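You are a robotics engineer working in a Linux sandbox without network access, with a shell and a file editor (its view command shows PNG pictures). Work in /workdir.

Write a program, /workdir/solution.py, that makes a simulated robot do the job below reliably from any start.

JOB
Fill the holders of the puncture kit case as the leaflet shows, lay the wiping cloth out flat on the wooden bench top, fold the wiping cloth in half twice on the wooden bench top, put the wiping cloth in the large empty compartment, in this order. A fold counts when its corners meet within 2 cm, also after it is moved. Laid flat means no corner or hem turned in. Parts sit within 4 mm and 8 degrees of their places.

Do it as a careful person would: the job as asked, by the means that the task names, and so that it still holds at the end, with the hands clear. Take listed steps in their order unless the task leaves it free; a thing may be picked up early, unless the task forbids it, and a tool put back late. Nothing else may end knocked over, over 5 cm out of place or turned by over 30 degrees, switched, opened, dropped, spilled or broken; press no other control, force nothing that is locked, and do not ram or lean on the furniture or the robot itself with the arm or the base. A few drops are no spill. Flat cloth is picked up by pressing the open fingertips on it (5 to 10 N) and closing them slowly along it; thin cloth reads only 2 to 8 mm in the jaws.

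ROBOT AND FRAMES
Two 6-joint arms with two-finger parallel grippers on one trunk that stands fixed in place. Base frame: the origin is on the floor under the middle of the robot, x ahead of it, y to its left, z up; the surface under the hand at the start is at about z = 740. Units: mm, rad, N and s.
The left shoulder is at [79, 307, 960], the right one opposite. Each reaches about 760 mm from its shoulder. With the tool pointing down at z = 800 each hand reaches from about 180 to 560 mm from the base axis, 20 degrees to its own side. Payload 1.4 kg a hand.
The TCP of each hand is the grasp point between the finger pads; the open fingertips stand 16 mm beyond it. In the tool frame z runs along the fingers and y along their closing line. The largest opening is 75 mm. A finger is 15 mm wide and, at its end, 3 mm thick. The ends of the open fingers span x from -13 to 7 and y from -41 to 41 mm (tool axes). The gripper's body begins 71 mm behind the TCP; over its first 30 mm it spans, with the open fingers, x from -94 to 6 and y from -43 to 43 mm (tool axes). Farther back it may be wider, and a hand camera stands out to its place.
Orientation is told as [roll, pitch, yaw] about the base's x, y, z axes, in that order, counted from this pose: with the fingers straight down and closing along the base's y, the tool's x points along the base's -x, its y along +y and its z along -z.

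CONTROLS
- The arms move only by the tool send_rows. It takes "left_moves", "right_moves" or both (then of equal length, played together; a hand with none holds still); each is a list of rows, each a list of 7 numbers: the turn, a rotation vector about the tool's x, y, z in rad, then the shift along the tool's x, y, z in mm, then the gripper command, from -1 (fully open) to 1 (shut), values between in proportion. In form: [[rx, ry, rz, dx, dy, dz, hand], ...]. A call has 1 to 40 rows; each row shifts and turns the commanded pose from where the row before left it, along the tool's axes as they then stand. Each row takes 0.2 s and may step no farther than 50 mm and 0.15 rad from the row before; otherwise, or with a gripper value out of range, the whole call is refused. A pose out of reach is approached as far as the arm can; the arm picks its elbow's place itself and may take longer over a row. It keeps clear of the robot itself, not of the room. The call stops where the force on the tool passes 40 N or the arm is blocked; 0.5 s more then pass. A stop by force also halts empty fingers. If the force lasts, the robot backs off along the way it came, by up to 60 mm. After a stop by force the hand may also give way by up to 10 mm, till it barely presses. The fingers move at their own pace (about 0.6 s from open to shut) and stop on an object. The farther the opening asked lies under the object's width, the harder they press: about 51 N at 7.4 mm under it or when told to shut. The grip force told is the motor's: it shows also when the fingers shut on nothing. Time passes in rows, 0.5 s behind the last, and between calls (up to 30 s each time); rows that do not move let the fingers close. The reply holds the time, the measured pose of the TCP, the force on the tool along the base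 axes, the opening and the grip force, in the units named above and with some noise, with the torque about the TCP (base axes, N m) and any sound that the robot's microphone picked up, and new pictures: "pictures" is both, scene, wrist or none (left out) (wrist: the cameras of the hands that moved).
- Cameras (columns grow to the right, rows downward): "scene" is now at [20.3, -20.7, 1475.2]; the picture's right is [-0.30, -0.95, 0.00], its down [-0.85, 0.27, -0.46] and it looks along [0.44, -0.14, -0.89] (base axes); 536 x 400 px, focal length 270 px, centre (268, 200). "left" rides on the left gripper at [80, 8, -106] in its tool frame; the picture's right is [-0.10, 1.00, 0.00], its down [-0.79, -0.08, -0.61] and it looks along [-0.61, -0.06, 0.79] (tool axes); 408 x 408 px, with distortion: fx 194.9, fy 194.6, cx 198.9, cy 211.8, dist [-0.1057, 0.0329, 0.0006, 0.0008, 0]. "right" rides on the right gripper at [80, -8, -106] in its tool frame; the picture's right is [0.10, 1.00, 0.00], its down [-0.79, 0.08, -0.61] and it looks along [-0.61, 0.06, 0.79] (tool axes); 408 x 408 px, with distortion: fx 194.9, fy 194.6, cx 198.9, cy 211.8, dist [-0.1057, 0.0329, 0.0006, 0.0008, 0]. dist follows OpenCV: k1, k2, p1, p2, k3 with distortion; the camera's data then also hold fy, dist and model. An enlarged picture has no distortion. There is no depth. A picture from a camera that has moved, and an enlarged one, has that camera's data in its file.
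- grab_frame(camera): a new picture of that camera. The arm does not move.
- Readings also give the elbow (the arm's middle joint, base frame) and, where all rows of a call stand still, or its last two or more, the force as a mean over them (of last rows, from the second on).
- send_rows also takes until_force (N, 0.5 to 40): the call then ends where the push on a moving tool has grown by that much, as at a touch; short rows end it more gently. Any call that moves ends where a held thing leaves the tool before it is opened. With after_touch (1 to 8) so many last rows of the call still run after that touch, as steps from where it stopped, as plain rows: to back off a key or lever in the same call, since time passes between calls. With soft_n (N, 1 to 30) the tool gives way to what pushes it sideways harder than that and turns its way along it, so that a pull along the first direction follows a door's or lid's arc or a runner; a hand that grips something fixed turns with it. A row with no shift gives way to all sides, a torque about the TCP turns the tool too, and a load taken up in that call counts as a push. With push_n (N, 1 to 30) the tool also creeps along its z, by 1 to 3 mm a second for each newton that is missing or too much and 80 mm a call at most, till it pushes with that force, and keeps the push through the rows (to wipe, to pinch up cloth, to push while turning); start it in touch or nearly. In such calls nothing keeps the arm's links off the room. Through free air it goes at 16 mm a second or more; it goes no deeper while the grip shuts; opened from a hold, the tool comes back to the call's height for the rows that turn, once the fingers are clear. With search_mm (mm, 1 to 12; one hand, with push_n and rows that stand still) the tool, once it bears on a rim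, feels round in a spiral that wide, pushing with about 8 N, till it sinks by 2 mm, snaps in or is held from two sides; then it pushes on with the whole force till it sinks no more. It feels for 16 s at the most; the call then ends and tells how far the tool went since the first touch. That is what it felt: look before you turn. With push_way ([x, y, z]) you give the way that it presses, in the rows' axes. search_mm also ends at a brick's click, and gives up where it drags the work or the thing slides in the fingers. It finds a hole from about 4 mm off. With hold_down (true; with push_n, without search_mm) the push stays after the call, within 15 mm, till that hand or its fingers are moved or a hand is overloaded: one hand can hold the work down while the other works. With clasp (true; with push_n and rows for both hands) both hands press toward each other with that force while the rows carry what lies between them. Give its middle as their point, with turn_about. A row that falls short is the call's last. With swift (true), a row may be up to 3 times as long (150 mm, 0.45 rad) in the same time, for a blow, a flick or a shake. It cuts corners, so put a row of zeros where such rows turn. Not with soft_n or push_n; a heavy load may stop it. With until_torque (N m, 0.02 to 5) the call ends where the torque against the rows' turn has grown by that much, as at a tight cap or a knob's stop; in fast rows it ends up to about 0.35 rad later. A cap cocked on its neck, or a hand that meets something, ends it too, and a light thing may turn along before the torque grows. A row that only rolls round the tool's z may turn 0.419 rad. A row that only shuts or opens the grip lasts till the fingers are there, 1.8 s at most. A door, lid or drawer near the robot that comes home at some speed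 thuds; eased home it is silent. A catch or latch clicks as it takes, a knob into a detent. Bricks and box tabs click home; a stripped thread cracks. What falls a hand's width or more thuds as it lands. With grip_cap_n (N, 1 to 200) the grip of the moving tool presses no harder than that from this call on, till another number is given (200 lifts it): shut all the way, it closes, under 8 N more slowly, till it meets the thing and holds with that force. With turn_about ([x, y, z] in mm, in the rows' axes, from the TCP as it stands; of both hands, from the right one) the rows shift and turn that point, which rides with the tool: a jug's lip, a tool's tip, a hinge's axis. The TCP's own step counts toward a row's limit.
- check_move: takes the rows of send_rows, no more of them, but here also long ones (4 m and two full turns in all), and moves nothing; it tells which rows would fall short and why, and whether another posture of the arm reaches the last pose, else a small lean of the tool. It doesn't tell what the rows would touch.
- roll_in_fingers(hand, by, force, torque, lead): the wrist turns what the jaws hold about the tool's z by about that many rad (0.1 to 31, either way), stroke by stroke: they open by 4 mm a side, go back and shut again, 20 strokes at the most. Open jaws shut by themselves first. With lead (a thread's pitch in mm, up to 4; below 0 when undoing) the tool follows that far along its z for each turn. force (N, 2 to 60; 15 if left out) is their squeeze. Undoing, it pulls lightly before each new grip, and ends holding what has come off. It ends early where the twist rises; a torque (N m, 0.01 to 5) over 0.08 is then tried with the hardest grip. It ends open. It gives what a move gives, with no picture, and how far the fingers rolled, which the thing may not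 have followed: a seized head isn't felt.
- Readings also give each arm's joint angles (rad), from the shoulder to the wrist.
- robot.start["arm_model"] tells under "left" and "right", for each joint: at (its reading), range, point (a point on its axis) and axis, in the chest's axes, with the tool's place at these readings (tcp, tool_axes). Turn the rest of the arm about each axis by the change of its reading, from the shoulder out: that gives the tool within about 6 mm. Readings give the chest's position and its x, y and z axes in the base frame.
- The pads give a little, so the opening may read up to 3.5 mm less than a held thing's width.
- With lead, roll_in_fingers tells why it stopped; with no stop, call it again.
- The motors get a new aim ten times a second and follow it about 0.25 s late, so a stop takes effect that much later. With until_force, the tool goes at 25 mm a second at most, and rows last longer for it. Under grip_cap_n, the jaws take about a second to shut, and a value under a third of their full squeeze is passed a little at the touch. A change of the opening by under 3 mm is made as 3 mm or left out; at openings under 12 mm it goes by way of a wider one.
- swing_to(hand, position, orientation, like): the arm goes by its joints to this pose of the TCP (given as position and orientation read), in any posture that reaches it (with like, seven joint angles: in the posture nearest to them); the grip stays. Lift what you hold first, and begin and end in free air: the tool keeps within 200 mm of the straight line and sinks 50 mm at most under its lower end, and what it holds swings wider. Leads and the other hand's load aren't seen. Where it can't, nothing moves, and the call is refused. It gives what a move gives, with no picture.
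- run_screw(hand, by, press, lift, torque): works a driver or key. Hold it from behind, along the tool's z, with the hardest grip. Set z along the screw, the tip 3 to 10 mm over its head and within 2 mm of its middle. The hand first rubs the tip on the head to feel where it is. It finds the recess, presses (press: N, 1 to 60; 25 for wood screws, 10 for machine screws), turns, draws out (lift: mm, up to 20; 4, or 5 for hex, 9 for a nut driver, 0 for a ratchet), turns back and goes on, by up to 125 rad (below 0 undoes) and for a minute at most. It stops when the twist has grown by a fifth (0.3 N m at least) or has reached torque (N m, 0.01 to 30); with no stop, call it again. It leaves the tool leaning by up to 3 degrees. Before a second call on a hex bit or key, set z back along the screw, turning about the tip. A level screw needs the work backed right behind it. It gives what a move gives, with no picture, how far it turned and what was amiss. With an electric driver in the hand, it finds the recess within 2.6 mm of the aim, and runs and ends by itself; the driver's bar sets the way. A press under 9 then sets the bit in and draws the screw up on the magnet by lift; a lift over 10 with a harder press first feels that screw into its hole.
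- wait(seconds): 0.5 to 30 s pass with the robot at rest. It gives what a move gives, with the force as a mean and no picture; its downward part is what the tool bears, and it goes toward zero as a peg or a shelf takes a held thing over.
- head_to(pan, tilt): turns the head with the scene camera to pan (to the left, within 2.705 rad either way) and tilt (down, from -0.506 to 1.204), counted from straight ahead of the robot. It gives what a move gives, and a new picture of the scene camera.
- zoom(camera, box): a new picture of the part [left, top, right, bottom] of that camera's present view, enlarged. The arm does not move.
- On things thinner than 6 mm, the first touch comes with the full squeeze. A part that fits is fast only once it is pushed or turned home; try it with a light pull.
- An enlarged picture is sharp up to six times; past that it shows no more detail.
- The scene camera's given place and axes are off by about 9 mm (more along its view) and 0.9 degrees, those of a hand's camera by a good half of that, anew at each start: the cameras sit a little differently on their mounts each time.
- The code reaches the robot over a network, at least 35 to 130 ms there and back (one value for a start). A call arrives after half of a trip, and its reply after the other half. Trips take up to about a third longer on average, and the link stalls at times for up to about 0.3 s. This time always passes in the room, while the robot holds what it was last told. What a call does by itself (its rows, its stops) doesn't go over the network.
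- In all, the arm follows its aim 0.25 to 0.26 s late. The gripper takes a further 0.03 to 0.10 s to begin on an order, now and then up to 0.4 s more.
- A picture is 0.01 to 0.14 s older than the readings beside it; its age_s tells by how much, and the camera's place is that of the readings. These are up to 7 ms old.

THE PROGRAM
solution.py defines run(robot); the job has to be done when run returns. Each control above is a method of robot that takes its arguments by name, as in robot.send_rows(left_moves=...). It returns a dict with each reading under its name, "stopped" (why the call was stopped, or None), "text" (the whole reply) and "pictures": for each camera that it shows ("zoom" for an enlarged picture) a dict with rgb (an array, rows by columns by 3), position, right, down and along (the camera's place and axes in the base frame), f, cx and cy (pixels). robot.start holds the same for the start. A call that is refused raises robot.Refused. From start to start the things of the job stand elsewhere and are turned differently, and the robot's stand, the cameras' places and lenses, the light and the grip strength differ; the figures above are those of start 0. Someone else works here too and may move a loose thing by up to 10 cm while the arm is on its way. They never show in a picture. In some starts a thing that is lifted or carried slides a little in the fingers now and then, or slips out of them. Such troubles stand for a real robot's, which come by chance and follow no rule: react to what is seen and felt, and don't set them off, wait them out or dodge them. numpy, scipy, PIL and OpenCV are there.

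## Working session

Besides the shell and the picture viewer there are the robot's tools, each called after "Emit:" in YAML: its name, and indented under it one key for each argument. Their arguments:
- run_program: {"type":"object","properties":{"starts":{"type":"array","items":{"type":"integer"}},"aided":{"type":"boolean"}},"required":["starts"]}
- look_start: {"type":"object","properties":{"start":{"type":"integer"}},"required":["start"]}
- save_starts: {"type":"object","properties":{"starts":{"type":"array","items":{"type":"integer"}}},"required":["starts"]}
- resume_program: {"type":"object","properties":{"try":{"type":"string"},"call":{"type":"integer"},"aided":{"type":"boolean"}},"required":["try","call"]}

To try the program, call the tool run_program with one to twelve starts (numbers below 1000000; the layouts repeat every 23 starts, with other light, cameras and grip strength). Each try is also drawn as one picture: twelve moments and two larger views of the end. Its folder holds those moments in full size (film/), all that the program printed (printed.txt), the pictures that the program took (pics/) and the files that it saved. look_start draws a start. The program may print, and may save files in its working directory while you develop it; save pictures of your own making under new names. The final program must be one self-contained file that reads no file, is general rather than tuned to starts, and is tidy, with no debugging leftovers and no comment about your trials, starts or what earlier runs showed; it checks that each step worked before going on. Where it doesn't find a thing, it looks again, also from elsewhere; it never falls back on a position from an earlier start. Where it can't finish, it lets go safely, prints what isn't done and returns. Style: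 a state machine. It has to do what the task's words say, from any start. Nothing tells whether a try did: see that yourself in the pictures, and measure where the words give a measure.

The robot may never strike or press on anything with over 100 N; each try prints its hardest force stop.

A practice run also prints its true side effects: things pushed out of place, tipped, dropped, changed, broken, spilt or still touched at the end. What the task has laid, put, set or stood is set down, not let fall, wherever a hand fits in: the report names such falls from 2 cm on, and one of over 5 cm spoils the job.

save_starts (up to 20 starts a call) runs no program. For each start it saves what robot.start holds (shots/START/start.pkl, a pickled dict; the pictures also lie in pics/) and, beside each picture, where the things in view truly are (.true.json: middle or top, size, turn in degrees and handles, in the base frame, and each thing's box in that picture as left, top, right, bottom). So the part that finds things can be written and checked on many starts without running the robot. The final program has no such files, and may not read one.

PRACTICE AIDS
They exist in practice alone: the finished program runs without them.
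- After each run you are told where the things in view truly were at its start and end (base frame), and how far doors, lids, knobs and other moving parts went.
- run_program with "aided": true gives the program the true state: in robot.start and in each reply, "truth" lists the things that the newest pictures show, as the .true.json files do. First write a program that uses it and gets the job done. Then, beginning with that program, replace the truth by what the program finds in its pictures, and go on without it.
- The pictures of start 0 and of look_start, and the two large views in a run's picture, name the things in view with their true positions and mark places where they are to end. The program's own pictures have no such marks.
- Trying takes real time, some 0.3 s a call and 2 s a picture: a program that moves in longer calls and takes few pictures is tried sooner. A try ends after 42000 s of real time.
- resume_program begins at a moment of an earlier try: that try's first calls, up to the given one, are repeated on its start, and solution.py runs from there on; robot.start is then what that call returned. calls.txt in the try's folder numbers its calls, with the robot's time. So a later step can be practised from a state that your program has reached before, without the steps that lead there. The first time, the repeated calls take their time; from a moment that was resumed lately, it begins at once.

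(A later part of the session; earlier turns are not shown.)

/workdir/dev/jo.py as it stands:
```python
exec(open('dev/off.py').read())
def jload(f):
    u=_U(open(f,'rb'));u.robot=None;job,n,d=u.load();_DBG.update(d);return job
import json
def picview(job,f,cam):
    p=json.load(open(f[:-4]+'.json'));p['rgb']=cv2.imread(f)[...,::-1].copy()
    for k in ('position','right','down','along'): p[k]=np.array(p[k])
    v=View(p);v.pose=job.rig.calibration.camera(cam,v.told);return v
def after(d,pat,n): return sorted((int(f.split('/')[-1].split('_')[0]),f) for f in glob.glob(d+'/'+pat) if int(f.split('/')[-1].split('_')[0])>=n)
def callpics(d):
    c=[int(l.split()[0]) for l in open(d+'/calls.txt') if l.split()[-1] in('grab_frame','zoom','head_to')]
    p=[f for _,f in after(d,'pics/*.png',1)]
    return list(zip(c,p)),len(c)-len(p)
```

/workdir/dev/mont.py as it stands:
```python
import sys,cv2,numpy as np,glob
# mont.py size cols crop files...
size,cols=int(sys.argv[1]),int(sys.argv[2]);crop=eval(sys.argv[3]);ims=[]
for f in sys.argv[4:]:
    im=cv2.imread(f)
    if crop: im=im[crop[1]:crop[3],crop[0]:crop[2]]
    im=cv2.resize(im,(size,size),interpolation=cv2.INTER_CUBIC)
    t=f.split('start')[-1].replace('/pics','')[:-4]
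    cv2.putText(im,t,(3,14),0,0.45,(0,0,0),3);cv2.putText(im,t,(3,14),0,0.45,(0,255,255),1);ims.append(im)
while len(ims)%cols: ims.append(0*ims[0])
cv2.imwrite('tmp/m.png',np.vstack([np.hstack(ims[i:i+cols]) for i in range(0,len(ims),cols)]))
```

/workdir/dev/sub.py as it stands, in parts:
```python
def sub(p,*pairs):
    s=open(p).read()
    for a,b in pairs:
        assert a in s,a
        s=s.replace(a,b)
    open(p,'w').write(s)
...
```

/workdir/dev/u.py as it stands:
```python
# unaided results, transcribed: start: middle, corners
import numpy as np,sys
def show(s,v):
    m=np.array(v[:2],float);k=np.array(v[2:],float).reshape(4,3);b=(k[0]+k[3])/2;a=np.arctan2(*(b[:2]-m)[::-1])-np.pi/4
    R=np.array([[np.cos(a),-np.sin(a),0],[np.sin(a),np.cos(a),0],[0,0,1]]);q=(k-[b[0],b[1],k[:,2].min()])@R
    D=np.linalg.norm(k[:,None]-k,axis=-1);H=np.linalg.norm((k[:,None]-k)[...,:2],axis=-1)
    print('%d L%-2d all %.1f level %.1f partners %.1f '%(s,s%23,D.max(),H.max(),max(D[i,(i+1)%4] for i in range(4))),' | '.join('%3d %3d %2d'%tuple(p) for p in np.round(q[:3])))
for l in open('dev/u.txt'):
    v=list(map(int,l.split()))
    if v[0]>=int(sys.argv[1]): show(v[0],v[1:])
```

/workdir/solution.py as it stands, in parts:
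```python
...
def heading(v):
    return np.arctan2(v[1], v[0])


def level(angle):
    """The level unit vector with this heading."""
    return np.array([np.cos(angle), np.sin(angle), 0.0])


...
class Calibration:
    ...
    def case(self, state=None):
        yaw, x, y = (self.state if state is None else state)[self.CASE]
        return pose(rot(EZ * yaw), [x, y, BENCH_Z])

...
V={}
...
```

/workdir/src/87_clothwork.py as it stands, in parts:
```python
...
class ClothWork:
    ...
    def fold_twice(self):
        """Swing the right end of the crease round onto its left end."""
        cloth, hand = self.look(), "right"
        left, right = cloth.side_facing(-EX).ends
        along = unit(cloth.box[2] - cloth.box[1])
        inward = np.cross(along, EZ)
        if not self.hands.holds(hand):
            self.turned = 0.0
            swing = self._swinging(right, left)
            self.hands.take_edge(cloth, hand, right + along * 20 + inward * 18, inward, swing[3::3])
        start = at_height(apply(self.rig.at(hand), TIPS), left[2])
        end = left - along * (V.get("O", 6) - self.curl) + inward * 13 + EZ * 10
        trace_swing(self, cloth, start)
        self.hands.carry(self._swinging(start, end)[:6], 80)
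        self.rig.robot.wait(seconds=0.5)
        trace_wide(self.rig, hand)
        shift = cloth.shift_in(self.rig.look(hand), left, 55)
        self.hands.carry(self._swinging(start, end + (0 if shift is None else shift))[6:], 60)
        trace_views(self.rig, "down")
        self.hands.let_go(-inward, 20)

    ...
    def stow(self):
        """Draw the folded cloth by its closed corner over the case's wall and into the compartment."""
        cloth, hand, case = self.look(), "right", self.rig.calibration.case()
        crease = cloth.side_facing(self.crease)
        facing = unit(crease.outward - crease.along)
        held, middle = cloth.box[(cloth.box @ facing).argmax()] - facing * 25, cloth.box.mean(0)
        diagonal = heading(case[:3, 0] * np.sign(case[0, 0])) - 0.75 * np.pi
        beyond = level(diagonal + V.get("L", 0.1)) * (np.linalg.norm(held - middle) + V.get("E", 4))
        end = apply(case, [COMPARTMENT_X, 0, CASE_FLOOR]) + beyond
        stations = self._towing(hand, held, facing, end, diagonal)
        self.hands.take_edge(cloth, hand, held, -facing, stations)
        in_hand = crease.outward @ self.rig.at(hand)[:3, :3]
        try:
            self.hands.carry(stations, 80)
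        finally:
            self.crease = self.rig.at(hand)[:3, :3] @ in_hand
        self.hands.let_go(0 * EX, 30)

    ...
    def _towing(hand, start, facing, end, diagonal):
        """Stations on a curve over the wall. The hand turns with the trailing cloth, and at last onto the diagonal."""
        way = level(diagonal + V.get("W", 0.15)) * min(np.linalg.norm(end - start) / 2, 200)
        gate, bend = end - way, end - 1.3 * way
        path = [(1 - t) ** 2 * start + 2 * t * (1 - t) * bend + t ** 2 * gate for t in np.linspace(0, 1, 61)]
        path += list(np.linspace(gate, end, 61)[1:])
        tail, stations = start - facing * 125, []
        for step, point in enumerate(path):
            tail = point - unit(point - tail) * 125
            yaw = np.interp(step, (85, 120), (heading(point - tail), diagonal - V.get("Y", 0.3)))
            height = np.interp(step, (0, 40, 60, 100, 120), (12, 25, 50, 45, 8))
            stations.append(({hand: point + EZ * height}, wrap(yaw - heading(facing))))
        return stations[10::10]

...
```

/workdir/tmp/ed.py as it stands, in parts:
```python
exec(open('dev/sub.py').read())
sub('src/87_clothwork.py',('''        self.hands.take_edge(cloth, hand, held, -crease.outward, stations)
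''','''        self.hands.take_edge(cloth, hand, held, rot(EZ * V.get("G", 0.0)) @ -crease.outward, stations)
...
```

Emit:
resume_program:
  try: "112_start126"
  call: 191
  aided: true

```text
start 126: the program ran to its end; ended at 286 s after 30 calls; force stops 0; side effects: none; picture: runs/114_start126/film.png
truly, at the start (base frame, mm): puncture kit case middle [453.0, -28.0, 751.0], turned -99.0 degrees; tyre lever middle [367.0, 325.0, 754.0], turned -34.0 degrees; tyre lever middle [385.0, 202.0, 755.0], turned -93.0 degrees; gas cartridge middle [387.0, 245.0, 760.0], turned -93.0 degrees; gas cartridge middle [383.0, 155.0, 760.0], turned -93.0 degrees; patch tin middle [268.0, 177.0, 760.0], turned 42.0 degrees; spoke key middle [289.0, 240.0, 757.0], turned 93.0 degrees; glue bottle middle [291.0, 293.0, 775.0], turned -9.0 degrees; wiping cloth middle [601.0, 311.0, 757.0], its own corners [[632.0, 347.0, 745.0], [666.0, 295.0, 741.0], [518.0, 282.0, 741.0], [532.0, 416.0, 741.0]], 28% lying open; wooden bench top top [590.0, -200.0, 740.0], turned -90.0 degrees; large empty compartment top [547.0, -44.0, 744.0], turned -99.0 degrees; puncture parts board middle [326.0, 226.0, 746.0], turned -93.0 degrees
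truly, at the end (base frame, mm): puncture kit case middle [411.0, -434.0, 751.0], turned -98.0 degrees; tyre lever middle [367.0, 325.0, 754.0], turned -34.0 degrees; tyre lever middle [385.0, 202.0, 755.0], turned -93.0 degrees; gas cartridge middle [387.0, 245.0, 760.0], turned -93.0 degrees; gas cartridge middle [383.0, 155.0, 760.0], turned -93.0 degrees; patch tin middle [268.0, 177.0, 760.0], turned 42.0 degrees; spoke key middle [289.0, 240.0, 757.0], turned 93.0 degrees; glue bottle middle [291.0, 293.0, 775.0], turned -9.0 degrees; wiping cloth middle [493.0, -436.0, 749.0], its own corners [[548.0, -368.0, 746.0], [545.0, -365.0, 757.0], [552.0, -368.0, 759.0], [548.0, -369.0, 745.0]], 26% lying open; wooden bench top top [590.0, -200.0, 740.0], turned -90.0 degrees; large empty compartment top [505.0, -448.0, 744.0], turned -98.0 degrees; puncture parts board middle [326.0, 226.0, 746.0], turned -93.0 degrees
```

Emit:
resume_program:
  try: "112_start140"
  call: 183
  aided: true

```text
start 140: the program ran to its end; ended at 280 s after 29 calls; force stops 0; side effects: none; picture: runs/115_start140/film.png
truly, at the start (base frame, mm): puncture kit case middle [339.0, -52.0, 751.0], turned -91.0 degrees; tyre lever middle [395.0, 105.0, 755.0], turned -90.0 degrees; tyre lever middle [330.0, 153.0, 755.0], turned -90.0 degrees; gas cartridge middle [330.0, 197.0, 760.0], turned -90.0 degrees; gas cartridge middle [284.0, 100.0, 760.0], turned -61.0 degrees; patch tin middle [349.0, 258.0, 760.0], turned -45.0 degrees; spoke key middle [248.0, 238.0, 757.0], turned 10.0 degrees; glue bottle middle [182.0, 129.0, 775.0], turned -170.0 degrees; wiping cloth middle [555.0, 296.0, 757.0], its own corners [[578.0, 324.0, 744.0], [626.0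, 273.0, 741.0], [494.0, 244.0, 741.0], [462.0, 387.0, 739.0]], 27% lying open; wooden bench top top [540.0, -250.0, 740.0], turned -90.0 degrees; large empty compartment top [435.0, -54.0, 744.0], turned -91.0 degrees; puncture parts board middle [270.0, 175.0, 746.0], turned -90.0 degrees
truly, at the end (base frame, mm): puncture kit case middle [392.0, -474.0, 751.0], turned -91.0 degrees; tyre lever middle [395.0, 105.0, 755.0], turned -90.0 degrees; tyre lever middle [330.0, 153.0, 755.0], turned -90.0 degrees; gas cartridge middle [330.0, 197.0, 760.0], turned -90.0 degrees; gas cartridge middle [284.0, 100.0, 760.0], turned -61.0 degrees; patch tin middle [349.0, 258.0, 760.0], turned -45.0 degrees; spoke key middle [248.0, 238.0, 757.0], turned 10.0 degrees; glue bottle middle [182.0, 129.0, 775.0], turned -170.0 degrees; wiping cloth middle [480.0, -475.0, 748.0], its own corners [[531.0, -403.0, 746.0], [524.0, -398.0, 757.0], [531.0, -400.0, 760.0], [532.0, -405.0, 745.0]], 26% lying open; wooden bench top top [540.0, -250.0, 740.0], turned -90.0 degrees; large empty compartment top [488.0, -475.0, 744.0], turned -91.0 degrees; puncture parts board middle [270.0, 175.0, 746.0], turned -90.0 degrees
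```

Emit:
resume_program:
  try: "112_start124"
  call: 156
  aided: true

```text
start 124: the program ran to its end; ended at 253 s after 28 calls; force stops 0; side effects: none; picture: runs/116_start124/film.png
truly, at the start (base frame, mm): puncture kit case middle [404.0, -262.0, 751.0], turned -75.0 degrees; tyre lever middle [338.0, 110.0, 755.0], turned -113.0 degrees; tyre lever middle [380.0, 3.0, 755.0], turned -90.0 degrees; gas cartridge middle [520.0, 53.0, 751.0], turned -37.0 degrees; gas cartridge middle [355.0, -43.0, 760.0], turned 90.0 degrees; patch tin middle [266.0, -28.0, 760.0], turned -91.0 degrees; spoke key middle [451.0, -41.0, 755.0], turned -16.0 degrees; glue bottle middle [238.0, 167.0, 753.0], turned 0.0 degrees; wiping cloth middle [643.0, 116.0, 757.0], its own corners [[665.0, 154.0, 741.0], [726.0, 106.0, 741.0], [583.0, 24.0, 742.0], [556.0, 221.0, 741.0]], 31% lying open; large empty compartment top [497.0, -237.0, 744.0], turned -75.0 degrees; torch middle [439.0, 594.0, 970.0], turned 1.0 degrees; puncture parts board middle [320.0, 25.0, 746.0], turned -90.0 degrees
truly, at the end (base frame, mm): puncture kit case middle [396.0, -676.0, 751.0], turned -73.0 degrees; tyre lever middle [338.0, 110.0, 755.0], turned -113.0 degrees; tyre lever middle [380.0, 3.0, 755.0], turned -90.0 degrees; gas cartridge middle [473.0, 87.0, 751.0], turned -36.0 degrees; gas cartridge middle [355.0, -43.0, 760.0], turned 90.0 degrees; patch tin middle [266.0, -28.0, 760.0], turned -91.0 degrees; spoke key middle [451.0, -41.0, 755.0], turned -16.0 degrees; glue bottle middle [238.0, 167.0, 753.0], turned 0.0 degrees; wiping cloth middle [506.0, -661.0, 748.0], its own corners [[550.0, -581.0, 747.0], [548.0, -577.0, 750.0],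 [550.0, -580.0, 751.0], [550.0, -584.0, 745.0]], 26% lying open; wooden bench top top [590.0, -400.0, 740.0], turned -90.0 degrees; large empty compartment top [488.0, -647.0, 744.0], turned -73.0 degrees; torch middle [439.0, 594.0, 970.0], turned 1.0 degrees
```

```bash
cd /workdir && grep -h "sight\|CLOTH in" runs/11[456]_*/printed.txt | cut -c1-120; python3 dev/mont.py 300 3 None $(for d in runs/11[456]_start*; do ls $d/*_top.jpg | tail -2 | head -1; done)
```

```text
[194 248s] sight right 1.0 3.25 [-0.18  0.05 -0.02 -0.03 -0.2   1.85]
[216 282s] sight right 0.95 1.0 [-0.02 -0.11  0.01  0.91  0.41  0.95]
[216 282s] CLOTH in 94 -9 12 2
[186 240s] sight right 1.0 0.26 [-0.26  0.13 -0.02 -0.03 -0.15 -0.53]
[207 276s] sight right 0.99 0.13 [-0.11  0.16  0.02 -0.1   0.13 -0.39]
[207 276s] CLOTH in 93 -8 1 2
[159 217s] sight right 0.99 0.35 [-0.11  0.12 -0.02 -0.17 -0.51  0.59]
[179 248s] sight right 0.99 0.42 [-0.22  0.19 -0.02 -0.24 -0.55 -0.09]
[179 248s] CLOTH in 96 12 -22 0
```

View /workdir/tmp/m.png

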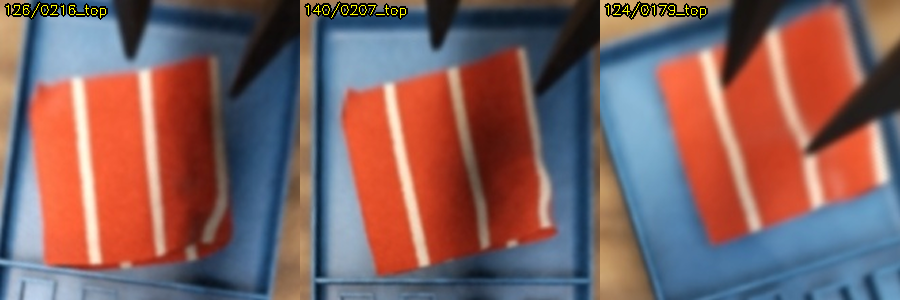

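```bash
cd /workdir && python3 - <<'E'
exec(open('dev/sub.py').read())
sub('src/87_clothwork.py',
('V.get("W", 0.15)','0.15'),('V.get("Y", 0.3)','0.3'),('V.get("O", 6)','3'),
('''        diagonal = heading(case[:3, 0] * np.sign(case[0, 0])) - 0.75 * np.pi
        beyond = level(diagonal + V.get("L", 0.1)) * (np.linalg.norm(held - middle) + V.get("E", 4))
''','''        skew = heading(case[:3, 0] * np.sign(case[0, 0]))
        diagonal = skew - 0.75 * np.pi
        beyond = level(diagonal + 0.1 - 0.3 * skew) * (np.linalg.norm(held - middle) + 3)
'''))
E
cp -r src tmp/src_116; python3 dev/release.py && python3 dev/lint.py; grep -c "V.get\|trace" solution.py; wc -l solution.py; cp solution.py tmp/solution_117.py
```

```text
2823 lines
unused ['_', '__init__']
pinch unused set() missing {'PRESS'}
long 0 trailing []
0
2823 solution.py
```

Emit:
run_program:
  starts: [150,151,152,153,154,155,156,157,158,159,160,161]

```text
start 150: the program ran to its end; ended at 982 s after 599 calls; force stops 0; side effects: none; picture: runs/117_start150/film.png
truly, at the start (base frame, mm): puncture kit case middle [449.0, -153.0, 751.0], turned -73.0 degrees; tyre lever middle [380.0, 193.0, 755.0], turned -90.0 degrees; tyre lever middle [380.0, 103.0, 755.0], turned -90.0 degrees; gas cartridge middle [380.0, 147.0, 760.0], turned -90.0 degrees; gas cartridge middle [380.0, 57.0, 760.0], turned -90.0 degrees; patch tin middle [250.0, 64.0, 760.0], turned -90.0 degrees; spoke key middle [250.0, 134.0, 757.0], turned -90.0 degrees; glue bottle middle [257.0, 246.0, 753.0], turned 180.0 degrees; wiping cloth middle [610.0, 206.0, 755.0], its own corners [[632.0, 230.0, 741.0], [674.0, 159.0, 741.0], [527.0, 148.0, 743.0], [554.0, 328.0, 741.0]], 30% lying open; wooden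 bench top top [590.0, -300.0, 740.0], turned -90.0 degrees; large empty compartment top [541.0, -125.0, 744.0], turned -73.0 degrees; puncture parts board middle [320.0, 125.0, 746.0], turned -90.0 degrees
truly, at the end (base frame, mm): puncture kit case middle [452.0, -159.0, 751.0], turned -75.0 degrees; tyre lever middle [371.0, -110.0, 750.0], turned -74.0 degrees; tyre lever middle [381.0, -156.0, 750.0], turned -75.0 degrees; gas cartridge middle [407.0, -243.0, 755.0], turned -75.0 degrees; gas cartridge middle [393.0, -200.0, 755.0], turned -75.0 degrees; patch tin middle [284.0, -142.0, 755.0], turned -128.0 degrees; spoke key middle [303.0, -210.0, 752.0], turned -141.0 degrees; glue bottle middle [318.0, -267.0, 770.0], turned 6.0 degrees; wiping cloth middle [545.0, -144.0, 748.0], its own corners [[588.0, -65.0, 747.0], [587.0, -70.0, 756.0], [594.0, -66.0, 760.0], [595.0, -70.0, 745.0]], 26% lying open; wooden bench top top [590.0, -300.0, 740.0], turned -90.0 degrees; large empty compartment top [545.0, -134.0, 744.0], turned -75.0 degrees; torch middle [439.0, 694.0, 970.0], turned 1.0 degrees; puncture parts board middle [320.0, 125.0, 746.0], turned -90.0 degrees
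The kit is packed.

start 151: the program ran to its end; ended at 880 s after 565 calls; force stops 0; side effects: none; picture: runs/117_start151/film.png
truly, at the start (base frame, mm): puncture kit case middle [459.0, -105.0, 751.0], turned -79.0 degrees; tyre lever middle [478.0, 270.0, 755.0], turned 139.0 degrees; tyre lever middle [447.0, 151.0, 755.0], turned -80.0 degrees; gas cartridge middle [439.0, 194.0, 760.0], turned -80.0 degrees; gas cartridge middle [454.0, 105.0, 760.0], turned -80.0 degrees; patch tin middle [352.0, 98.0, 760.0], turned -52.0 degrees; spoke key middle [321.0, 170.0, 757.0], turned -160.0 degrees; glue bottle middle [317.0, 236.0, 775.0], turned -124.0 degrees; wiping cloth middle [710.0, 244.0, 755.0], its own corners [[736.0, 271.0, 747.0], [775.0, 217.0, 741.0], [625.0, 151.0, 741.0], [617.0, 343.0, 741.0]], 32% lying open; wooden bench top top [640.0, -250.0, 740.0], turned -90.0 degrees; large empty compartment top [553.0, -87.0, 744.0], turned -79.0 degrees; puncture parts board middle [384.0, 162.0, 746.0], turned -80.0 degrees
truly, at the end (base frame, mm): puncture kit case middle [443.0, -113.0, 751.0], turned -78.0 degrees; tyre lever middle [374.0, -103.0, 750.0], turned -79.0 degrees; tyre lever middle [365.0, -58.0, 750.0], turned -79.0 degrees; gas cartridge middle [391.0, -194.0, 755.0], turned -79.0 degrees; gas cartridge middle [383.0, -148.0, 755.0], turned -78.0 degrees; patch tin middle [275.0, -85.0, 755.0], turned -88.0 degrees; spoke key middle [289.0, -154.0, 752.0], turned -68.0 degrees; glue bottle middle [302.0, -212.0, 770.0], turned -144.0 degrees; wiping cloth middle [539.0, -98.0, 748.0], its own corners [[577.0, -14.0, 747.0], [579.0, -16.0, 752.0], [580.0, -15.0, 754.0], [579.0, -19.0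, 745.0]], 26% lying open; wooden bench top top [640.0, -250.0, 740.0], turned -90.0 degrees; large empty compartment top [537.0, -93.0, 744.0], turned -78.0 degrees; puncture parts board middle [384.0, 162.0, 746.0], turned -80.0 degrees
Setback in place: the gas cartridge does not sit in its holder
The kit is packed.

start 152: the program ran to its end; ended at 1219 s after 749 calls; force stops 0; side effects: none; picture: runs/117_start152/film.png
truly, at the start (base frame, mm): puncture kit case middle [474.0, -106.0, 751.0], turned -79.0 degrees; tyre lever middle [464.0, 243.0, 755.0], turned -94.0 degrees; tyre lever middle [458.0, 154.0, 755.0], turned -94.0 degrees; gas cartridge middle [427.0, 200.0, 760.0], turned 79.0 degrees; gas cartridge middle [455.0, 108.0, 760.0], turned -94.0 degrees; patch tin middle [362.0, 126.0, 760.0], turned 83.0 degrees; spoke key middle [330.0, 193.0, 757.0], turned -94.0 degrees; glue bottle middle [318.0, 270.0, 775.0], turned 12.0 degrees; wiping cloth middle [653.0, 198.0, 759.0], its own corners [[687.0, 237.0, 744.0], [715.0, 177.0, 741.0], [569.0, 144.0, 741.0], [565.0, 292.0, 741.0]], 27% lying open; wooden bench top top [640.0, -250.0, 740.0], turned -90.0 degrees; large empty compartment top [568.0, -87.0, 744.0], turned -79.0 degrees; puncture parts board middle [399.0, 179.0, 746.0], turned -94.0 degrees
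truly, at the end (base frame, mm): puncture kit case middle [464.0, -106.0, 751.0], turned -77.0 degrees; tyre lever middle [383.0, -56.0, 750.0], turned -77.0 degrees; tyre lever middle [394.0, -100.0, 750.0], turned -77.0 degrees; gas cartridge middle [415.0, -189.0, 755.0], turned 103.0 degrees; gas cartridge middle [404.0, -144.0, 755.0], turned -77.0 degrees; patch tin middle [297.0, -84.0, 755.0], turned 90.0 degrees; spoke key middle [313.0, -151.0, 752.0], turned 132.0 degrees; glue bottle middle [327.0, -209.0, 770.0], turned -18.0 degrees; wiping cloth middle [568.0, -92.0, 748.0], its own corners [[618.0, -17.0, 747.0], [614.0, -18.0, 760.0], [619.0, -20.0, 763.0], [619.0, -19.0, 745.0]], 26% lying open; wooden bench top top [640.0, -250.0, 740.0], turned -90.0 degrees; large empty compartment top [557.0, -83.0, 744.0], turned -77.0 degrees; puncture parts board middle [399.0, 179.0, 746.0], turned -94.0 degrees
Setback in place: the tyre lever does not sit in its holder
Setback in pick: the gas cartridge is not where it was seen
Setback in pick: there is no way to grip the gas cartridge
Setback in pick: there is no way to grip the gas cartridge
Setback in pick: there is no way to grip the gas cartridge
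Setback in pick: the gas cartridge was not gripped
The kit is packed.

start 153: the program ran to its end; ended at 915 s after 562 calls; force stops 0; side effects: none; picture: runs/117_start153/film.png
truly, at the start (base frame, mm): puncture kit case middle [509.0, -108.0, 751.0], turned -105.0 degrees; tyre lever middle [374.0, 264.0, 755.0], turned 142.0 degrees; tyre lever middle [443.0, 142.0, 755.0], turned -92.0 degrees; gas cartridge middle [387.0, 181.0, 760.0], turned -98.0 degrees; gas cartridge middle [442.0, 96.0, 760.0], turned -92.0 degrees; patch tin middle [312.0, 108.0, 760.0], turned -92.0 degrees; spoke key middle [303.0, 165.0, 757.0], turned 83.0 degrees; glue bottle middle [297.0, 261.0, 775.0], turned 48.0 degrees; wiping cloth middle [696.0, 203.0, 757.0], its own corners [[736.0, 236.0, 745.0], [761.0, 156.0, 741.0], [597.0, 145.0, 743.0], [656.0, 317.0, 742.0]], 29% lying open; wooden bench top top [640.0, -250.0, 740.0], turned -90.0 degrees; large empty compartment top [602.0, -132.0, 744.0], turned -105.0 degrees; puncture parts board middle [384.0, 166.0, 746.0], turned -92.0 degrees
truly, at the end (base frame, mm): puncture kit case middle [513.0, -114.0, 751.0], turned -106.0 degrees; tyre lever middle [457.0, -74.0, 750.0], turned -106.0 degrees; tyre lever middle [469.0, -30.0, 750.0], turned -106.0 degrees; gas cartridge middle [445.0, -118.0, 755.0], turned -106.0 degrees; gas cartridge middle [430.0, -162.0, 755.0], turned -106.0 degrees; patch tin middle [377.0, -13.0, 755.0], turned -105.0 degrees; spoke key middle [359.0, -79.0, 752.0], turned 16.0 degrees; glue bottle middle [342.0, -135.0, 770.0], turned -97.0 degrees; wiping cloth middle [605.0, -149.0, 750.0], its own corners [[677.0, -95.0, 747.0], [669.0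, -94.0, 757.0], [676.0, -94.0, 761.0], [678.0, -99.0, 745.0]], 25% lying open; wooden bench top top [640.0, -250.0, 740.0], turned -90.0 degrees; large empty compartment top [605.0, -140.0, 744.0], turned -106.0 degrees; puncture parts board middle [384.0, 166.0, 746.0], turned -92.0 degrees
The kit is packed.

start 154: the program ran to its end; ended at 806 s after 510 calls; force stops 0; side effects: none; picture: runs/117_start154/film.png
truly, at the start (base frame, mm): puncture kit case middle [447.0, -62.0, 751.0], turned -83.0 degrees; tyre lever middle [403.0, 330.0, 751.0], turned -84.0 degrees; tyre lever middle [404.0, 203.0, 755.0], turned -87.0 degrees; gas cartridge middle [363.0, 248.0, 760.0], turned -102.0 degrees; gas cartridge middle [406.0, 156.0, 760.0], turned -87.0 degrees; patch tin middle [306.0, 145.0, 760.0], turned -5.0 degrees; spoke key middle [273.0, 228.0, 757.0], turned -87.0 degrees; glue bottle middle [270.0, 287.0, 775.0], turned -87.0 degrees; wiping cloth middle [612.0, 313.0, 753.0], its own corners [[631.0, 343.0, 743.0], [674.0, 288.0, 741.0], [513.0, 229.0, 741.0], [529.0, 422.0, 741.0]], 34% lying open; wooden bench top top [590.0, -200.0, 740.0], turned -90.0 degrees; large empty compartment top [542.0, -51.0, 744.0], turned -83.0 degrees; puncture parts board middle [343.0, 222.0, 746.0], turned -87.0 degrees
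truly, at the end (base frame, mm): puncture kit case middle [444.0, -64.0, 751.0], turned -84.0 degrees; tyre lever middle [376.0, -49.0, 750.0], turned -84.0 degrees; tyre lever middle [372.0, -3.0, 750.0], turned -84.0 degrees; gas cartridge middle [386.0, -140.0, 755.0], turned -84.0 degrees; gas cartridge middle [380.0, -95.0, 755.0], turned -84.0 degrees; patch tin middle [280.0, -21.0, 755.0], turned -34.0 degrees; spoke key middle [287.0, -90.0, 752.0], turned -126.0 degrees; glue bottle middle [294.0, -149.0, 770.0], turned 138.0 degrees; wiping cloth middle [546.0, -68.0, 748.0], its own corners [[602.0, 4.0, 747.0], [601.0, 8.0, 755.0], [602.0, 6.0, 755.0], [601.0, 1.0, 745.0]], 26% lying open; wooden bench top top [590.0, -200.0, 740.0], turned -90.0 degrees; large empty compartment top [539.0, -54.0, 744.0], turned -84.0 degrees; puncture parts board middle [343.0, 222.0, 746.0], turned -87.0 degrees
Setback in pick: the tyre lever is not where it was seen
The kit is packed.

start 155: the program ran to its end; ended at 933 s after 613 calls; force stops 0; side effects: none; picture: runs/117_start155/film.png
truly, at the start (base frame, mm): puncture kit case middle [409.0, -114.0, 751.0], turned -92.0 degrees; tyre lever middle [371.0, 211.0, 755.0], turned -60.0 degrees; tyre lever middle [351.0, 94.0, 755.0], turned -91.0 degrees; gas cartridge middle [352.0, 138.0, 760.0], turned -91.0 degrees; gas cartridge middle [350.0, 48.0, 760.0], turned -91.0 degrees; patch tin middle [220.0, 57.0, 760.0], turned -91.0 degrees; spoke key middle [221.0, 127.0, 757.0], turned -91.0 degrees; glue bottle middle [232.0, 195.0, 775.0], turned 37.0 degrees; wiping cloth middle [613.0, 208.0, 762.0], its own corners [[634.0, 223.0, 741.0], [677.0, 130.0, 741.0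], [525.0, 161.0, 745.0], [582.0, 321.0, 742.0]], 27% lying open; wooden bench top top [540.0, -300.0, 740.0], turned -90.0 degrees; large empty compartment top [505.0, -118.0, 744.0], turned -92.0 degrees; puncture parts board middle [291.0, 117.0, 746.0], turned -91.0 degrees
truly, at the end (base frame, mm): puncture kit case middle [416.0, -120.0, 751.0], turned -92.0 degrees; tyre lever middle [352.0, -94.0, 750.0], turned -92.0 degrees; tyre lever middle [354.0, -47.0, 750.0], turned -92.0 degrees; gas cartridge middle [346.0, -186.0, 755.0], turned -92.0 degrees; gas cartridge middle [348.0, -141.0, 755.0], turned -92.0 degrees; patch tin middle [260.0, -53.0, 755.0], turned -112.0 degrees; spoke key middle [258.0, -124.0, 752.0], turned -107.0 degrees; glue bottle middle [256.0, -183.0, 770.0], turned 108.0 degrees; wiping cloth middle [514.0, -139.0, 748.0], its own corners [[581.0, -78.0, 746.0], [579.0, -75.0, 747.0], [583.0, -77.0, 750.0], [582.0, -81.0, 745.0]], 25% lying open; wooden bench top top [540.0, -300.0, 740.0], turned -90.0 degrees; large empty compartment top [512.0, -124.0, 744.0], turned -92.0 degrees; puncture parts board middle [291.0, 118.0, 746.0], turned -91.0 degrees
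The kit is packed.

start 156: the program ran to its end; ended at 1204 s after 702 calls; force stops 0; side effects: none; picture: runs/117_start156/film.png
truly, at the start (base frame, mm): puncture kit case middle [446.0, -235.0, 751.0], turned 96.0 degrees; tyre lever middle [417.0, 121.0, 751.0], turned -80.0 degrees; tyre lever middle [401.0, -4.0, 755.0], turned -90.0 degrees; gas cartridge middle [401.0, 40.0, 760.0], turned -90.0 degrees; gas cartridge middle [416.0, -50.0, 760.0], turned -89.0 degrees; patch tin middle [280.0, -66.0, 760.0], turned 153.0 degrees; spoke key middle [314.0, 18.0, 757.0], turned -87.0 degrees; glue bottle middle [291.0, 154.0, 753.0], turned 1.0 degrees; wiping cloth middle [609.0, 126.0, 755.0], its own corners [[681.0, 136.0, 741.0], [662.0, 65.0, 741.0], [499.0, 109.0, 743.0], [626.0, 236.0, 727.0]], 30% lying open; large empty compartment top [350.0, -246.0, 744.0], turned 96.0 degrees; torch middle [439.0, 594.0, 970.0], turned 1.0 degrees; puncture parts board middle [341.0, 18.0, 746.0], turned -90.0 degrees
truly, at the end (base frame, mm): puncture kit case middle [451.0, -240.0, 751.0], turned 96.0 degrees; tyre lever middle [520.0, -254.0, 750.0], turned 96.0 degrees; tyre lever middle [524.0, -300.0, 750.0], turned 96.0 degrees; gas cartridge middle [515.0, -209.0, 755.0], turned -85.0 degrees; gas cartridge middle [511.0, -165.0, 755.0], turned -83.0 degrees; patch tin middle [614.0, -283.0, 755.0], turned 104.0 degrees; spoke key middle [607.0, -214.0, 752.0], turned -113.0 degrees; glue bottle middle [601.0, -154.0, 770.0], turned 84.0 degrees; wiping cloth middle [376.0, -255.0, 748.0], its own corners [[438.0, -187.0, 747.0], [432.0, -182.0, 753.0], [436.0, -185.0, 753.0], [438.0, -188.0, 745.0]], 26% lying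 open; wooden bench top top [590.0, -400.0, 740.0], turned -90.0 degrees; large empty compartment top [356.0, -250.0, 744.0], turned 96.0 degrees; torch middle [439.0, 594.0, 970.0], turned 1.0 degrees
The kit is packed.

start 157: the program ran to its end; ended at 879 s after 568 calls; force stops 0; side effects: none; picture: runs/117_start157/film.png
truly, at the start (base frame, mm): puncture kit case middle [405.0, -140.0, 751.0], turned -102.0 degrees; tyre lever middle [398.0, 185.0, 755.0], turned -89.0 degrees; tyre lever middle [399.0, 95.0, 755.0], turned -89.0 degrees; gas cartridge middle [398.0, 139.0, 760.0], turned -89.0 degrees; gas cartridge middle [399.0, 49.0, 760.0], turned -89.0 degrees; patch tin middle [279.0, 52.0, 760.0], turned 15.0 degrees; spoke key middle [268.0, 125.0, 757.0], turned -89.0 degrees; glue bottle middle [298.0, 195.0, 775.0], turned -83.0 degrees; wiping cloth middle [598.0, 155.0, 759.0], its own corners [[633.0, 175.0, 741.0], [656.0, 104.0, 741.0], [521.0, 88.0, 744.0], [564.0, 282.0, 741.0]], 30% lying open; wooden bench top top [590.0, -300.0, 740.0], turned -90.0 degrees; large empty compartment top [499.0, -160.0, 744.0], turned -102.0 degrees; torch middle [439.0, 694.0, 970.0], turned 1.0 degrees; puncture parts board middle [339.0, 117.0, 746.0], turned -89.0 degrees
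truly, at the end (base frame, mm): puncture kit case middle [409.0, -143.0, 751.0], turned -100.0 degrees; tyre lever middle [349.0, -110.0, 750.0], turned -99.0 degrees; tyre lever middle [357.0, -65.0, 750.0], turned -100.0 degrees; gas cartridge middle [340.0, -155.0, 755.0], turned -100.0 degrees; gas cartridge middle [333.0, -199.0, 755.0], turned -100.0 degrees; patch tin middle [264.0, -57.0, 755.0], turned 8.0 degrees; spoke key middle [252.0, -125.0, 752.0], turned -100.0 degrees; glue bottle middle [242.0, -183.0, 770.0], turned -33.0 degrees; wiping cloth middle [508.0, -171.0, 748.0], its own corners [[578.0, -117.0, 746.0], [570.0, -113.0, 757.0], [580.0, -110.0, 761.0], [577.0, -120.0, 745.0]], 26% lying open; wooden bench top top [590.0, -300.0, 740.0], turned -90.0 degrees; large empty compartment top [504.0, -160.0, 744.0], turned -100.0 degrees; puncture parts board middle [339.0, 117.0, 746.0], turned -89.0 degrees; torch middle [439.0, 694.0, 970.0], turned 1.0 degrees
Setback in place: the tyre lever does not sit in its holder
The kit is packed.

start 158: the program ran to its end; ended at 802 s after 522 calls; force stops 0; side effects: none; picture: runs/117_start158/film.png
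truly, at the start (base frame, mm): puncture kit case middle [338.0, -192.0, 751.0], turned -77.0 degrees; tyre lever middle [321.0, 177.0, 754.0], turned 158.0 degrees; tyre lever middle [251.0, 43.0, 755.0], turned -3.0 degrees; gas cartridge middle [320.0, 98.0, 760.0], turned -88.0 degrees; gas cartridge middle [358.0, 24.0, 760.0], turned 68.0 degrees; patch tin middle [193.0, 10.0, 760.0], turned -88.0 degrees; spoke key middle [245.0, 138.0, 757.0], turned -81.0 degrees; glue bottle middle [196.0, 158.0, 775.0], turned 34.0 degrees; wiping cloth middle [505.0, 158.0, 756.0], its own corners [[556.0, 178.0, 741.0], [587.0, 119.0, 741.0], [395.0, 121.0, 742.0], [466.0, 283.0, 741.0]], 30% lying open; wooden bench top top [540.0, -350.0, 740.0], turned -90.0 degrees; large empty compartment top [431.0, -170.0, 744.0], turned -77.0 degrees; puncture parts board middle [260.0, 74.0, 746.0], turned -88.0 degrees
truly, at the end (base frame, mm): puncture kit case middle [340.0, -198.0, 751.0], turned -76.0 degrees; tyre lever middle [259.0, -145.0, 750.0], turned -76.0 degrees; tyre lever middle [269.0, -191.0, 750.0], turned -76.0 degrees; gas cartridge middle [281.0, -236.0, 755.0], turned -76.0 degrees; gas cartridge middle [294.0, -281.0, 755.0], turned -76.0 degrees; patch tin middle [173.0, -176.0, 755.0], turned -37.0 degrees; spoke key middle [189.0, -245.0, 752.0], turned -73.0 degrees; glue bottle middle [203.0, -302.0, 770.0], turned 44.0 degrees; wiping cloth middle [444.0, -181.0, 748.0], its own corners [[488.0, -100.0, 746.0], [489.0, -101.0, 749.0], [493.0, -102.0, 750.0], [490.0, -103.0, 745.0]], 26% lying open; wooden bench top top [540.0, -350.0, 740.0], turned -90.0 degrees; large empty compartment top [434.0, -176.0, 744.0], turned -76.0 degrees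; torch middle [389.0, 644.0, 970.0], turned 1.0 degrees
The kit is packed.

start 159: the program ran to its end; ended at 846 s after 555 calls; force stops 0; side effects: none; picture: runs/117_start159/film.png
truly, at the start (base frame, mm): puncture kit case middle [356.0, -215.0, 751.0], turned -87.0 degrees; tyre lever middle [309.0, 179.0, 754.0], turned 17.0 degrees; tyre lever middle [309.0, 54.0, 755.0], turned -95.0 degrees; gas cartridge middle [313.0, 97.0, 760.0], turned -95.0 degrees; gas cartridge middle [338.0, 3.0, 760.0], turned -101.0 degrees; patch tin middle [177.0, 26.0, 760.0], turned -95.0 degrees; spoke key middle [198.0, 103.0, 757.0], turned 41.0 degrees; glue bottle middle [225.0, 152.0, 775.0], turned -173.0 degrees; wiping cloth middle [576.0, 206.0, 759.0], its own corners [[622.0, 229.0, 741.0], [639.0, 157.0, 741.0], [488.0, 156.0, 744.0], [541.0, 276.0, 692.0]], 26% lying open; wooden bench top top [540.0, -350.0, 740.0], turned -90.0 degrees; large empty compartment top [452.0, -210.0, 744.0], turned -87.0 degrees; puncture parts board middle [251.0, 80.0, 746.0], turned -95.0 degrees
truly, at the end (base frame, mm): puncture kit case middle [360.0, -220.0, 751.0], turned -87.0 degrees; tyre lever middle [291.0, -199.0, 750.0], turned -87.0 degrees; tyre lever middle [290.0, -153.0, 750.0], turned -87.0 degrees; gas cartridge middle [294.0, -246.0, 755.0], turned 94.0 degrees; gas cartridge middle [299.0, -293.0, 755.0], turned -87.0 degrees; patch tin middle [198.0, -168.0, 755.0], turned -60.0 degrees; spoke key middle [203.0, -238.0, 752.0], turned 61.0 degrees; glue bottle middle [206.0, -297.0, 770.0], turned 166.0 degrees; wiping cloth middle [467.0, -226.0, 748.0], its own corners [[526.0, -156.0, 747.0], [516.0,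 -161.0, 755.0], [526.0, -153.0, 760.0], [528.0, -159.0, 745.0]], 26% lying open; wooden bench top top [540.0, -350.0, 740.0], turned -90.0 degrees; large empty compartment top [455.0, -214.0, 744.0], turned -87.0 degrees
The kit is packed.

start 160: the program ran to its end; ended at 875 s after 522 calls; force stops 0; side effects: none; picture: runs/117_start160/film.png
truly, at the start (base frame, mm): puncture kit case middle [432.0, 53.0, 751.0], turned -95.0 degrees; tyre lever middle [376.0, 385.0, 755.0], turned -91.0 degrees; tyre lever middle [374.0, 295.0, 755.0], turned -91.0 degrees; gas cartridge middle [375.0, 338.0, 760.0], turned -91.0 degrees; gas cartridge middle [373.0, 248.0, 760.0], turned -91.0 degrees; patch tin middle [268.0, 251.0, 760.0], turned -46.0 degrees; spoke key middle [236.0, 325.0, 757.0], turned -61.0 degrees; glue bottle middle [286.0, 395.0, 775.0], turned -111.0 degrees; wiping cloth middle [595.0, 408.0, 756.0], its own corners [[633.0, 449.0, 741.0], [672.0, 394.0, 741.0], [527.0, 317.0, 741.0], [534.0, 515.0, 741.0]], 30% lying open; wooden bench top top [590.0, -100.0, 740.0], turned -90.0 degrees; large empty compartment top [528.0, 44.0, 744.0], turned -95.0 degrees; puncture parts board middle [314.0, 318.0, 746.0], turned -91.0 degrees
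truly, at the end (base frame, mm): puncture kit case middle [434.0, 49.0, 751.0], turned -96.0 degrees; tyre lever middle [372.0, 78.0, 750.0], turned -95.0 degrees; tyre lever middle [376.0, 123.0, 750.0], turned -95.0 degrees; gas cartridge middle [362.0, -13.0, 755.0], turned -96.0 degrees; gas cartridge middle [367.0, 32.0, 755.0], turned -96.0 degrees; patch tin middle [283.0, 125.0, 755.0], turned -74.0 degrees; spoke key middle [276.0, 55.0, 752.0], turned -117.0 degrees; glue bottle middle [269.0, -2.0, 770.0], turned 173.0 degrees; wiping cloth middle [540.0, 36.0, 748.0], its own corners [[606.0, 99.0, 747.0], [603.0, 103.0, 754.0], [605.0, 101.0, 755.0], [607.0, 96.0, 745.0]], 27% lying open; wooden bench top top [590.0, -100.0, 740.0], turned -90.0 degrees; large empty compartment top [530.0, 39.0, 744.0], turned -96.0 degrees; puncture parts board middle [315.0, 318.0, 746.0], turned -91.0 degrees
Setback in pick: a move was stopped: stopped in row 2 (left hand): the held thing left the tool; the commanded pose is now the measured one
The kit is packed.

start 161: the program ran to its end; ended at 902 s after 561 calls; force stops 0; side effects: none; picture: runs/117_start161/film.png
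truly, at the start (base frame, mm): puncture kit case middle [422.0, -237.0, 751.0], turned -80.0 degrees; tyre lever middle [430.0, 115.0, 754.0], turned -154.0 degrees; tyre lever middle [375.0, 1.0, 755.0], turned -99.0 degrees; gas cartridge middle [381.0, 44.0, 760.0], turned -99.0 degrees; gas cartridge middle [368.0, -45.0, 760.0], turned -99.0 degrees; patch tin middle [240.0, -18.0, 760.0], turned -99.0 degrees; spoke key middle [251.0, 51.0, 757.0], turned -99.0 degrees; glue bottle middle [305.0, 110.0, 775.0], turned -87.0 degrees; wiping cloth middle [620.0, 58.0, 755.0], its own corners [[685.0, 81.0, 741.0], [686.0, 8.0, 741.0], [523.0, 1.0, 743.0], [595.0, 186.0, 741.0]], 31% lying open; large empty compartment top [516.0, -221.0, 744.0], turned -80.0 degrees; torch middle [439.0, 594.0, 970.0], turned 1.0 degrees; puncture parts board middle [319.0, 31.0, 746.0], turned -99.0 degrees
truly, at the end (base frame, mm): puncture kit case middle [418.0, -241.0, 751.0], turned -79.0 degrees; tyre lever middle [350.0, -231.0, 750.0], turned -78.0 degrees; tyre lever middle [340.0, -186.0, 750.0], turned -78.0 degrees; gas cartridge middle [368.0, -320.0, 755.0], turned -79.0 degrees; gas cartridge middle [359.0, -277.0, 755.0], turned -79.0 degrees; patch tin middle [252.0, -213.0, 755.0], turned -120.0 degrees; spoke key middle [266.0, -280.0, 752.0], turned -151.0 degrees; glue bottle middle [277.0, -339.0, 770.0], turned -149.0 degrees; wiping cloth middle [516.0, -226.0, 748.0], its own corners [[567.0, -154.0, 746.0], [562.0, -143.0, 750.0], [565.0, -144.0, 752.0], [567.0, -156.0, 745.0]], 26% lying open; wooden bench top top [590.0, -400.0, 740.0], turned -90.0 degrees; large empty compartment top [513.0, -223.0, 744.0], turned -79.0 degrees; torch middle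 [439.0, 594.0, 970.0], turned 1.0 degrees
The kit is packed.
```

```bash
cd /workdir && cat >> dev/u.txt <<'E'
150 545 -144 588 -65 747 587 -70 756 594 -66 760 595 -70 745
151 539 -98 577 -14 747 579 -16 752 580 -15 754 579 -19 745
152 568 -92 618 -17 747 614 -18 760 619 -20 763 619 -19 745
153 605 -149 677 -95 747 669 -94 757 676 -94 761 678 -99 745
154 546 -68 602 4 747 601 8 755 602 6 755 601 1 745
155 514 -139 581 -78 746 579 -75 747 583 -77 750 582 -81 745
156 376 -255 438 -187 747 432 -182 753 436 -185 753 438 -188 745
157 508 -171 578 -117 746 570 -113 757 580 -110 761 577 -120 745
158 444 -181 488 -100 746 489 -101 749 493 -102 750 490 -103 745
159 467 -226 526 -156 747 516 -161 755 526 -153 760 528 -159 745
160 540 36 606 99 747 603 103 754 605 101 755 607 96 745
161 516 -226 567 -154 746 562 -143 750 565 -144 752 567 -156 745
E
python3 dev/u.py 150; cat dev/um.py; python3 dev/um.py runs/117_start15[0-5]
```

```text
150 L12 all 15.6 level 8.6 partners 15.6   -3   3  2 |  -5  -1 11 |   3   1 15
151 L13 all 9.9 level 5.4 partners 9.9    0   3  2 |   1   0  7 |   2   1  9
152 L14 all 18.0 level 5.4 partners 18.0    0   1  2 |  -4   1 15 |   0  -2 18
153 L15 all 16.9 level 10.3 partners 16.9   -1   2  2 |  -9   2 12 |  -2   3 16
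154 L16 all 12.2 level 7.0 partners 11.2    1   1  2 |   0   6 10 |   1   3 10
155 L17 all 7.0 level 6.7 partners 6.5   -1   1  1 |  -3   4  2 |   1   3  5
156 L18 all 11.7 level 8.5 partners 9.8    0   0  2 |  -6   6  8 |  -2   3  8
157 L19 all 19.1 level 10.4 partners 19.1    0   2  1 |  -8   4 12 |   1   9 16
158 L20 all 6.7 level 5.4 partners 5.9   -1   2  1 |   0   0  4 |   4  -2  5
159 L21 all 16.3 level 12.8 partners 16.3   -1   2  2 | -11  -3 10 |  -1   5 15
160 L22 all 12.1 level 8.1 partners 11.4   -1   1  2 |  -4   5  9 |  -2   3 10
161 L0  all 14.8 level 13.9 partners 14.0    0   1  1 |  -3  13  5 |   0  11  7
# unaided runs: flat, strip, packet, final zooms
exec(open('dev/jo.py').read())
ims=[];L=[]
for d in sys.argv[1:]:
    cp,dd=callpics(d);z=[p for c,p in cp if 'zoom' in p]
    for i in (-9,-7,-5,-4):
        im=cv2.imread(z[i]);m=largest(cloth_mask(cv2.GaussianBlur(im[...,::-1].astype(np.float32),(0,0),.8),np.ones(im.shape[:2],bool),1.0))
        y,x=np.nonzero(m);c=np.array([x.min()+x.max(),y.min()+y.max()])/2;r=max(np.ptp(x),np.ptp(y))*.56
        s=160/r;ims.append(cv2.warpAffine(im,np.array([[s,0,160-s*c[0]],[0,s,160-s*c[1]]]),(320,320),flags=cv2.INTER_CUBIC))
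        cv2.putText(ims[-1],d[-3:],(2,14),0,.5,(0,0,0))
cv2.imwrite('tmp/m.png',np.vstack([np.hstack(ims[i:i+4]) for i in range(0,len(ims),4)]))
```

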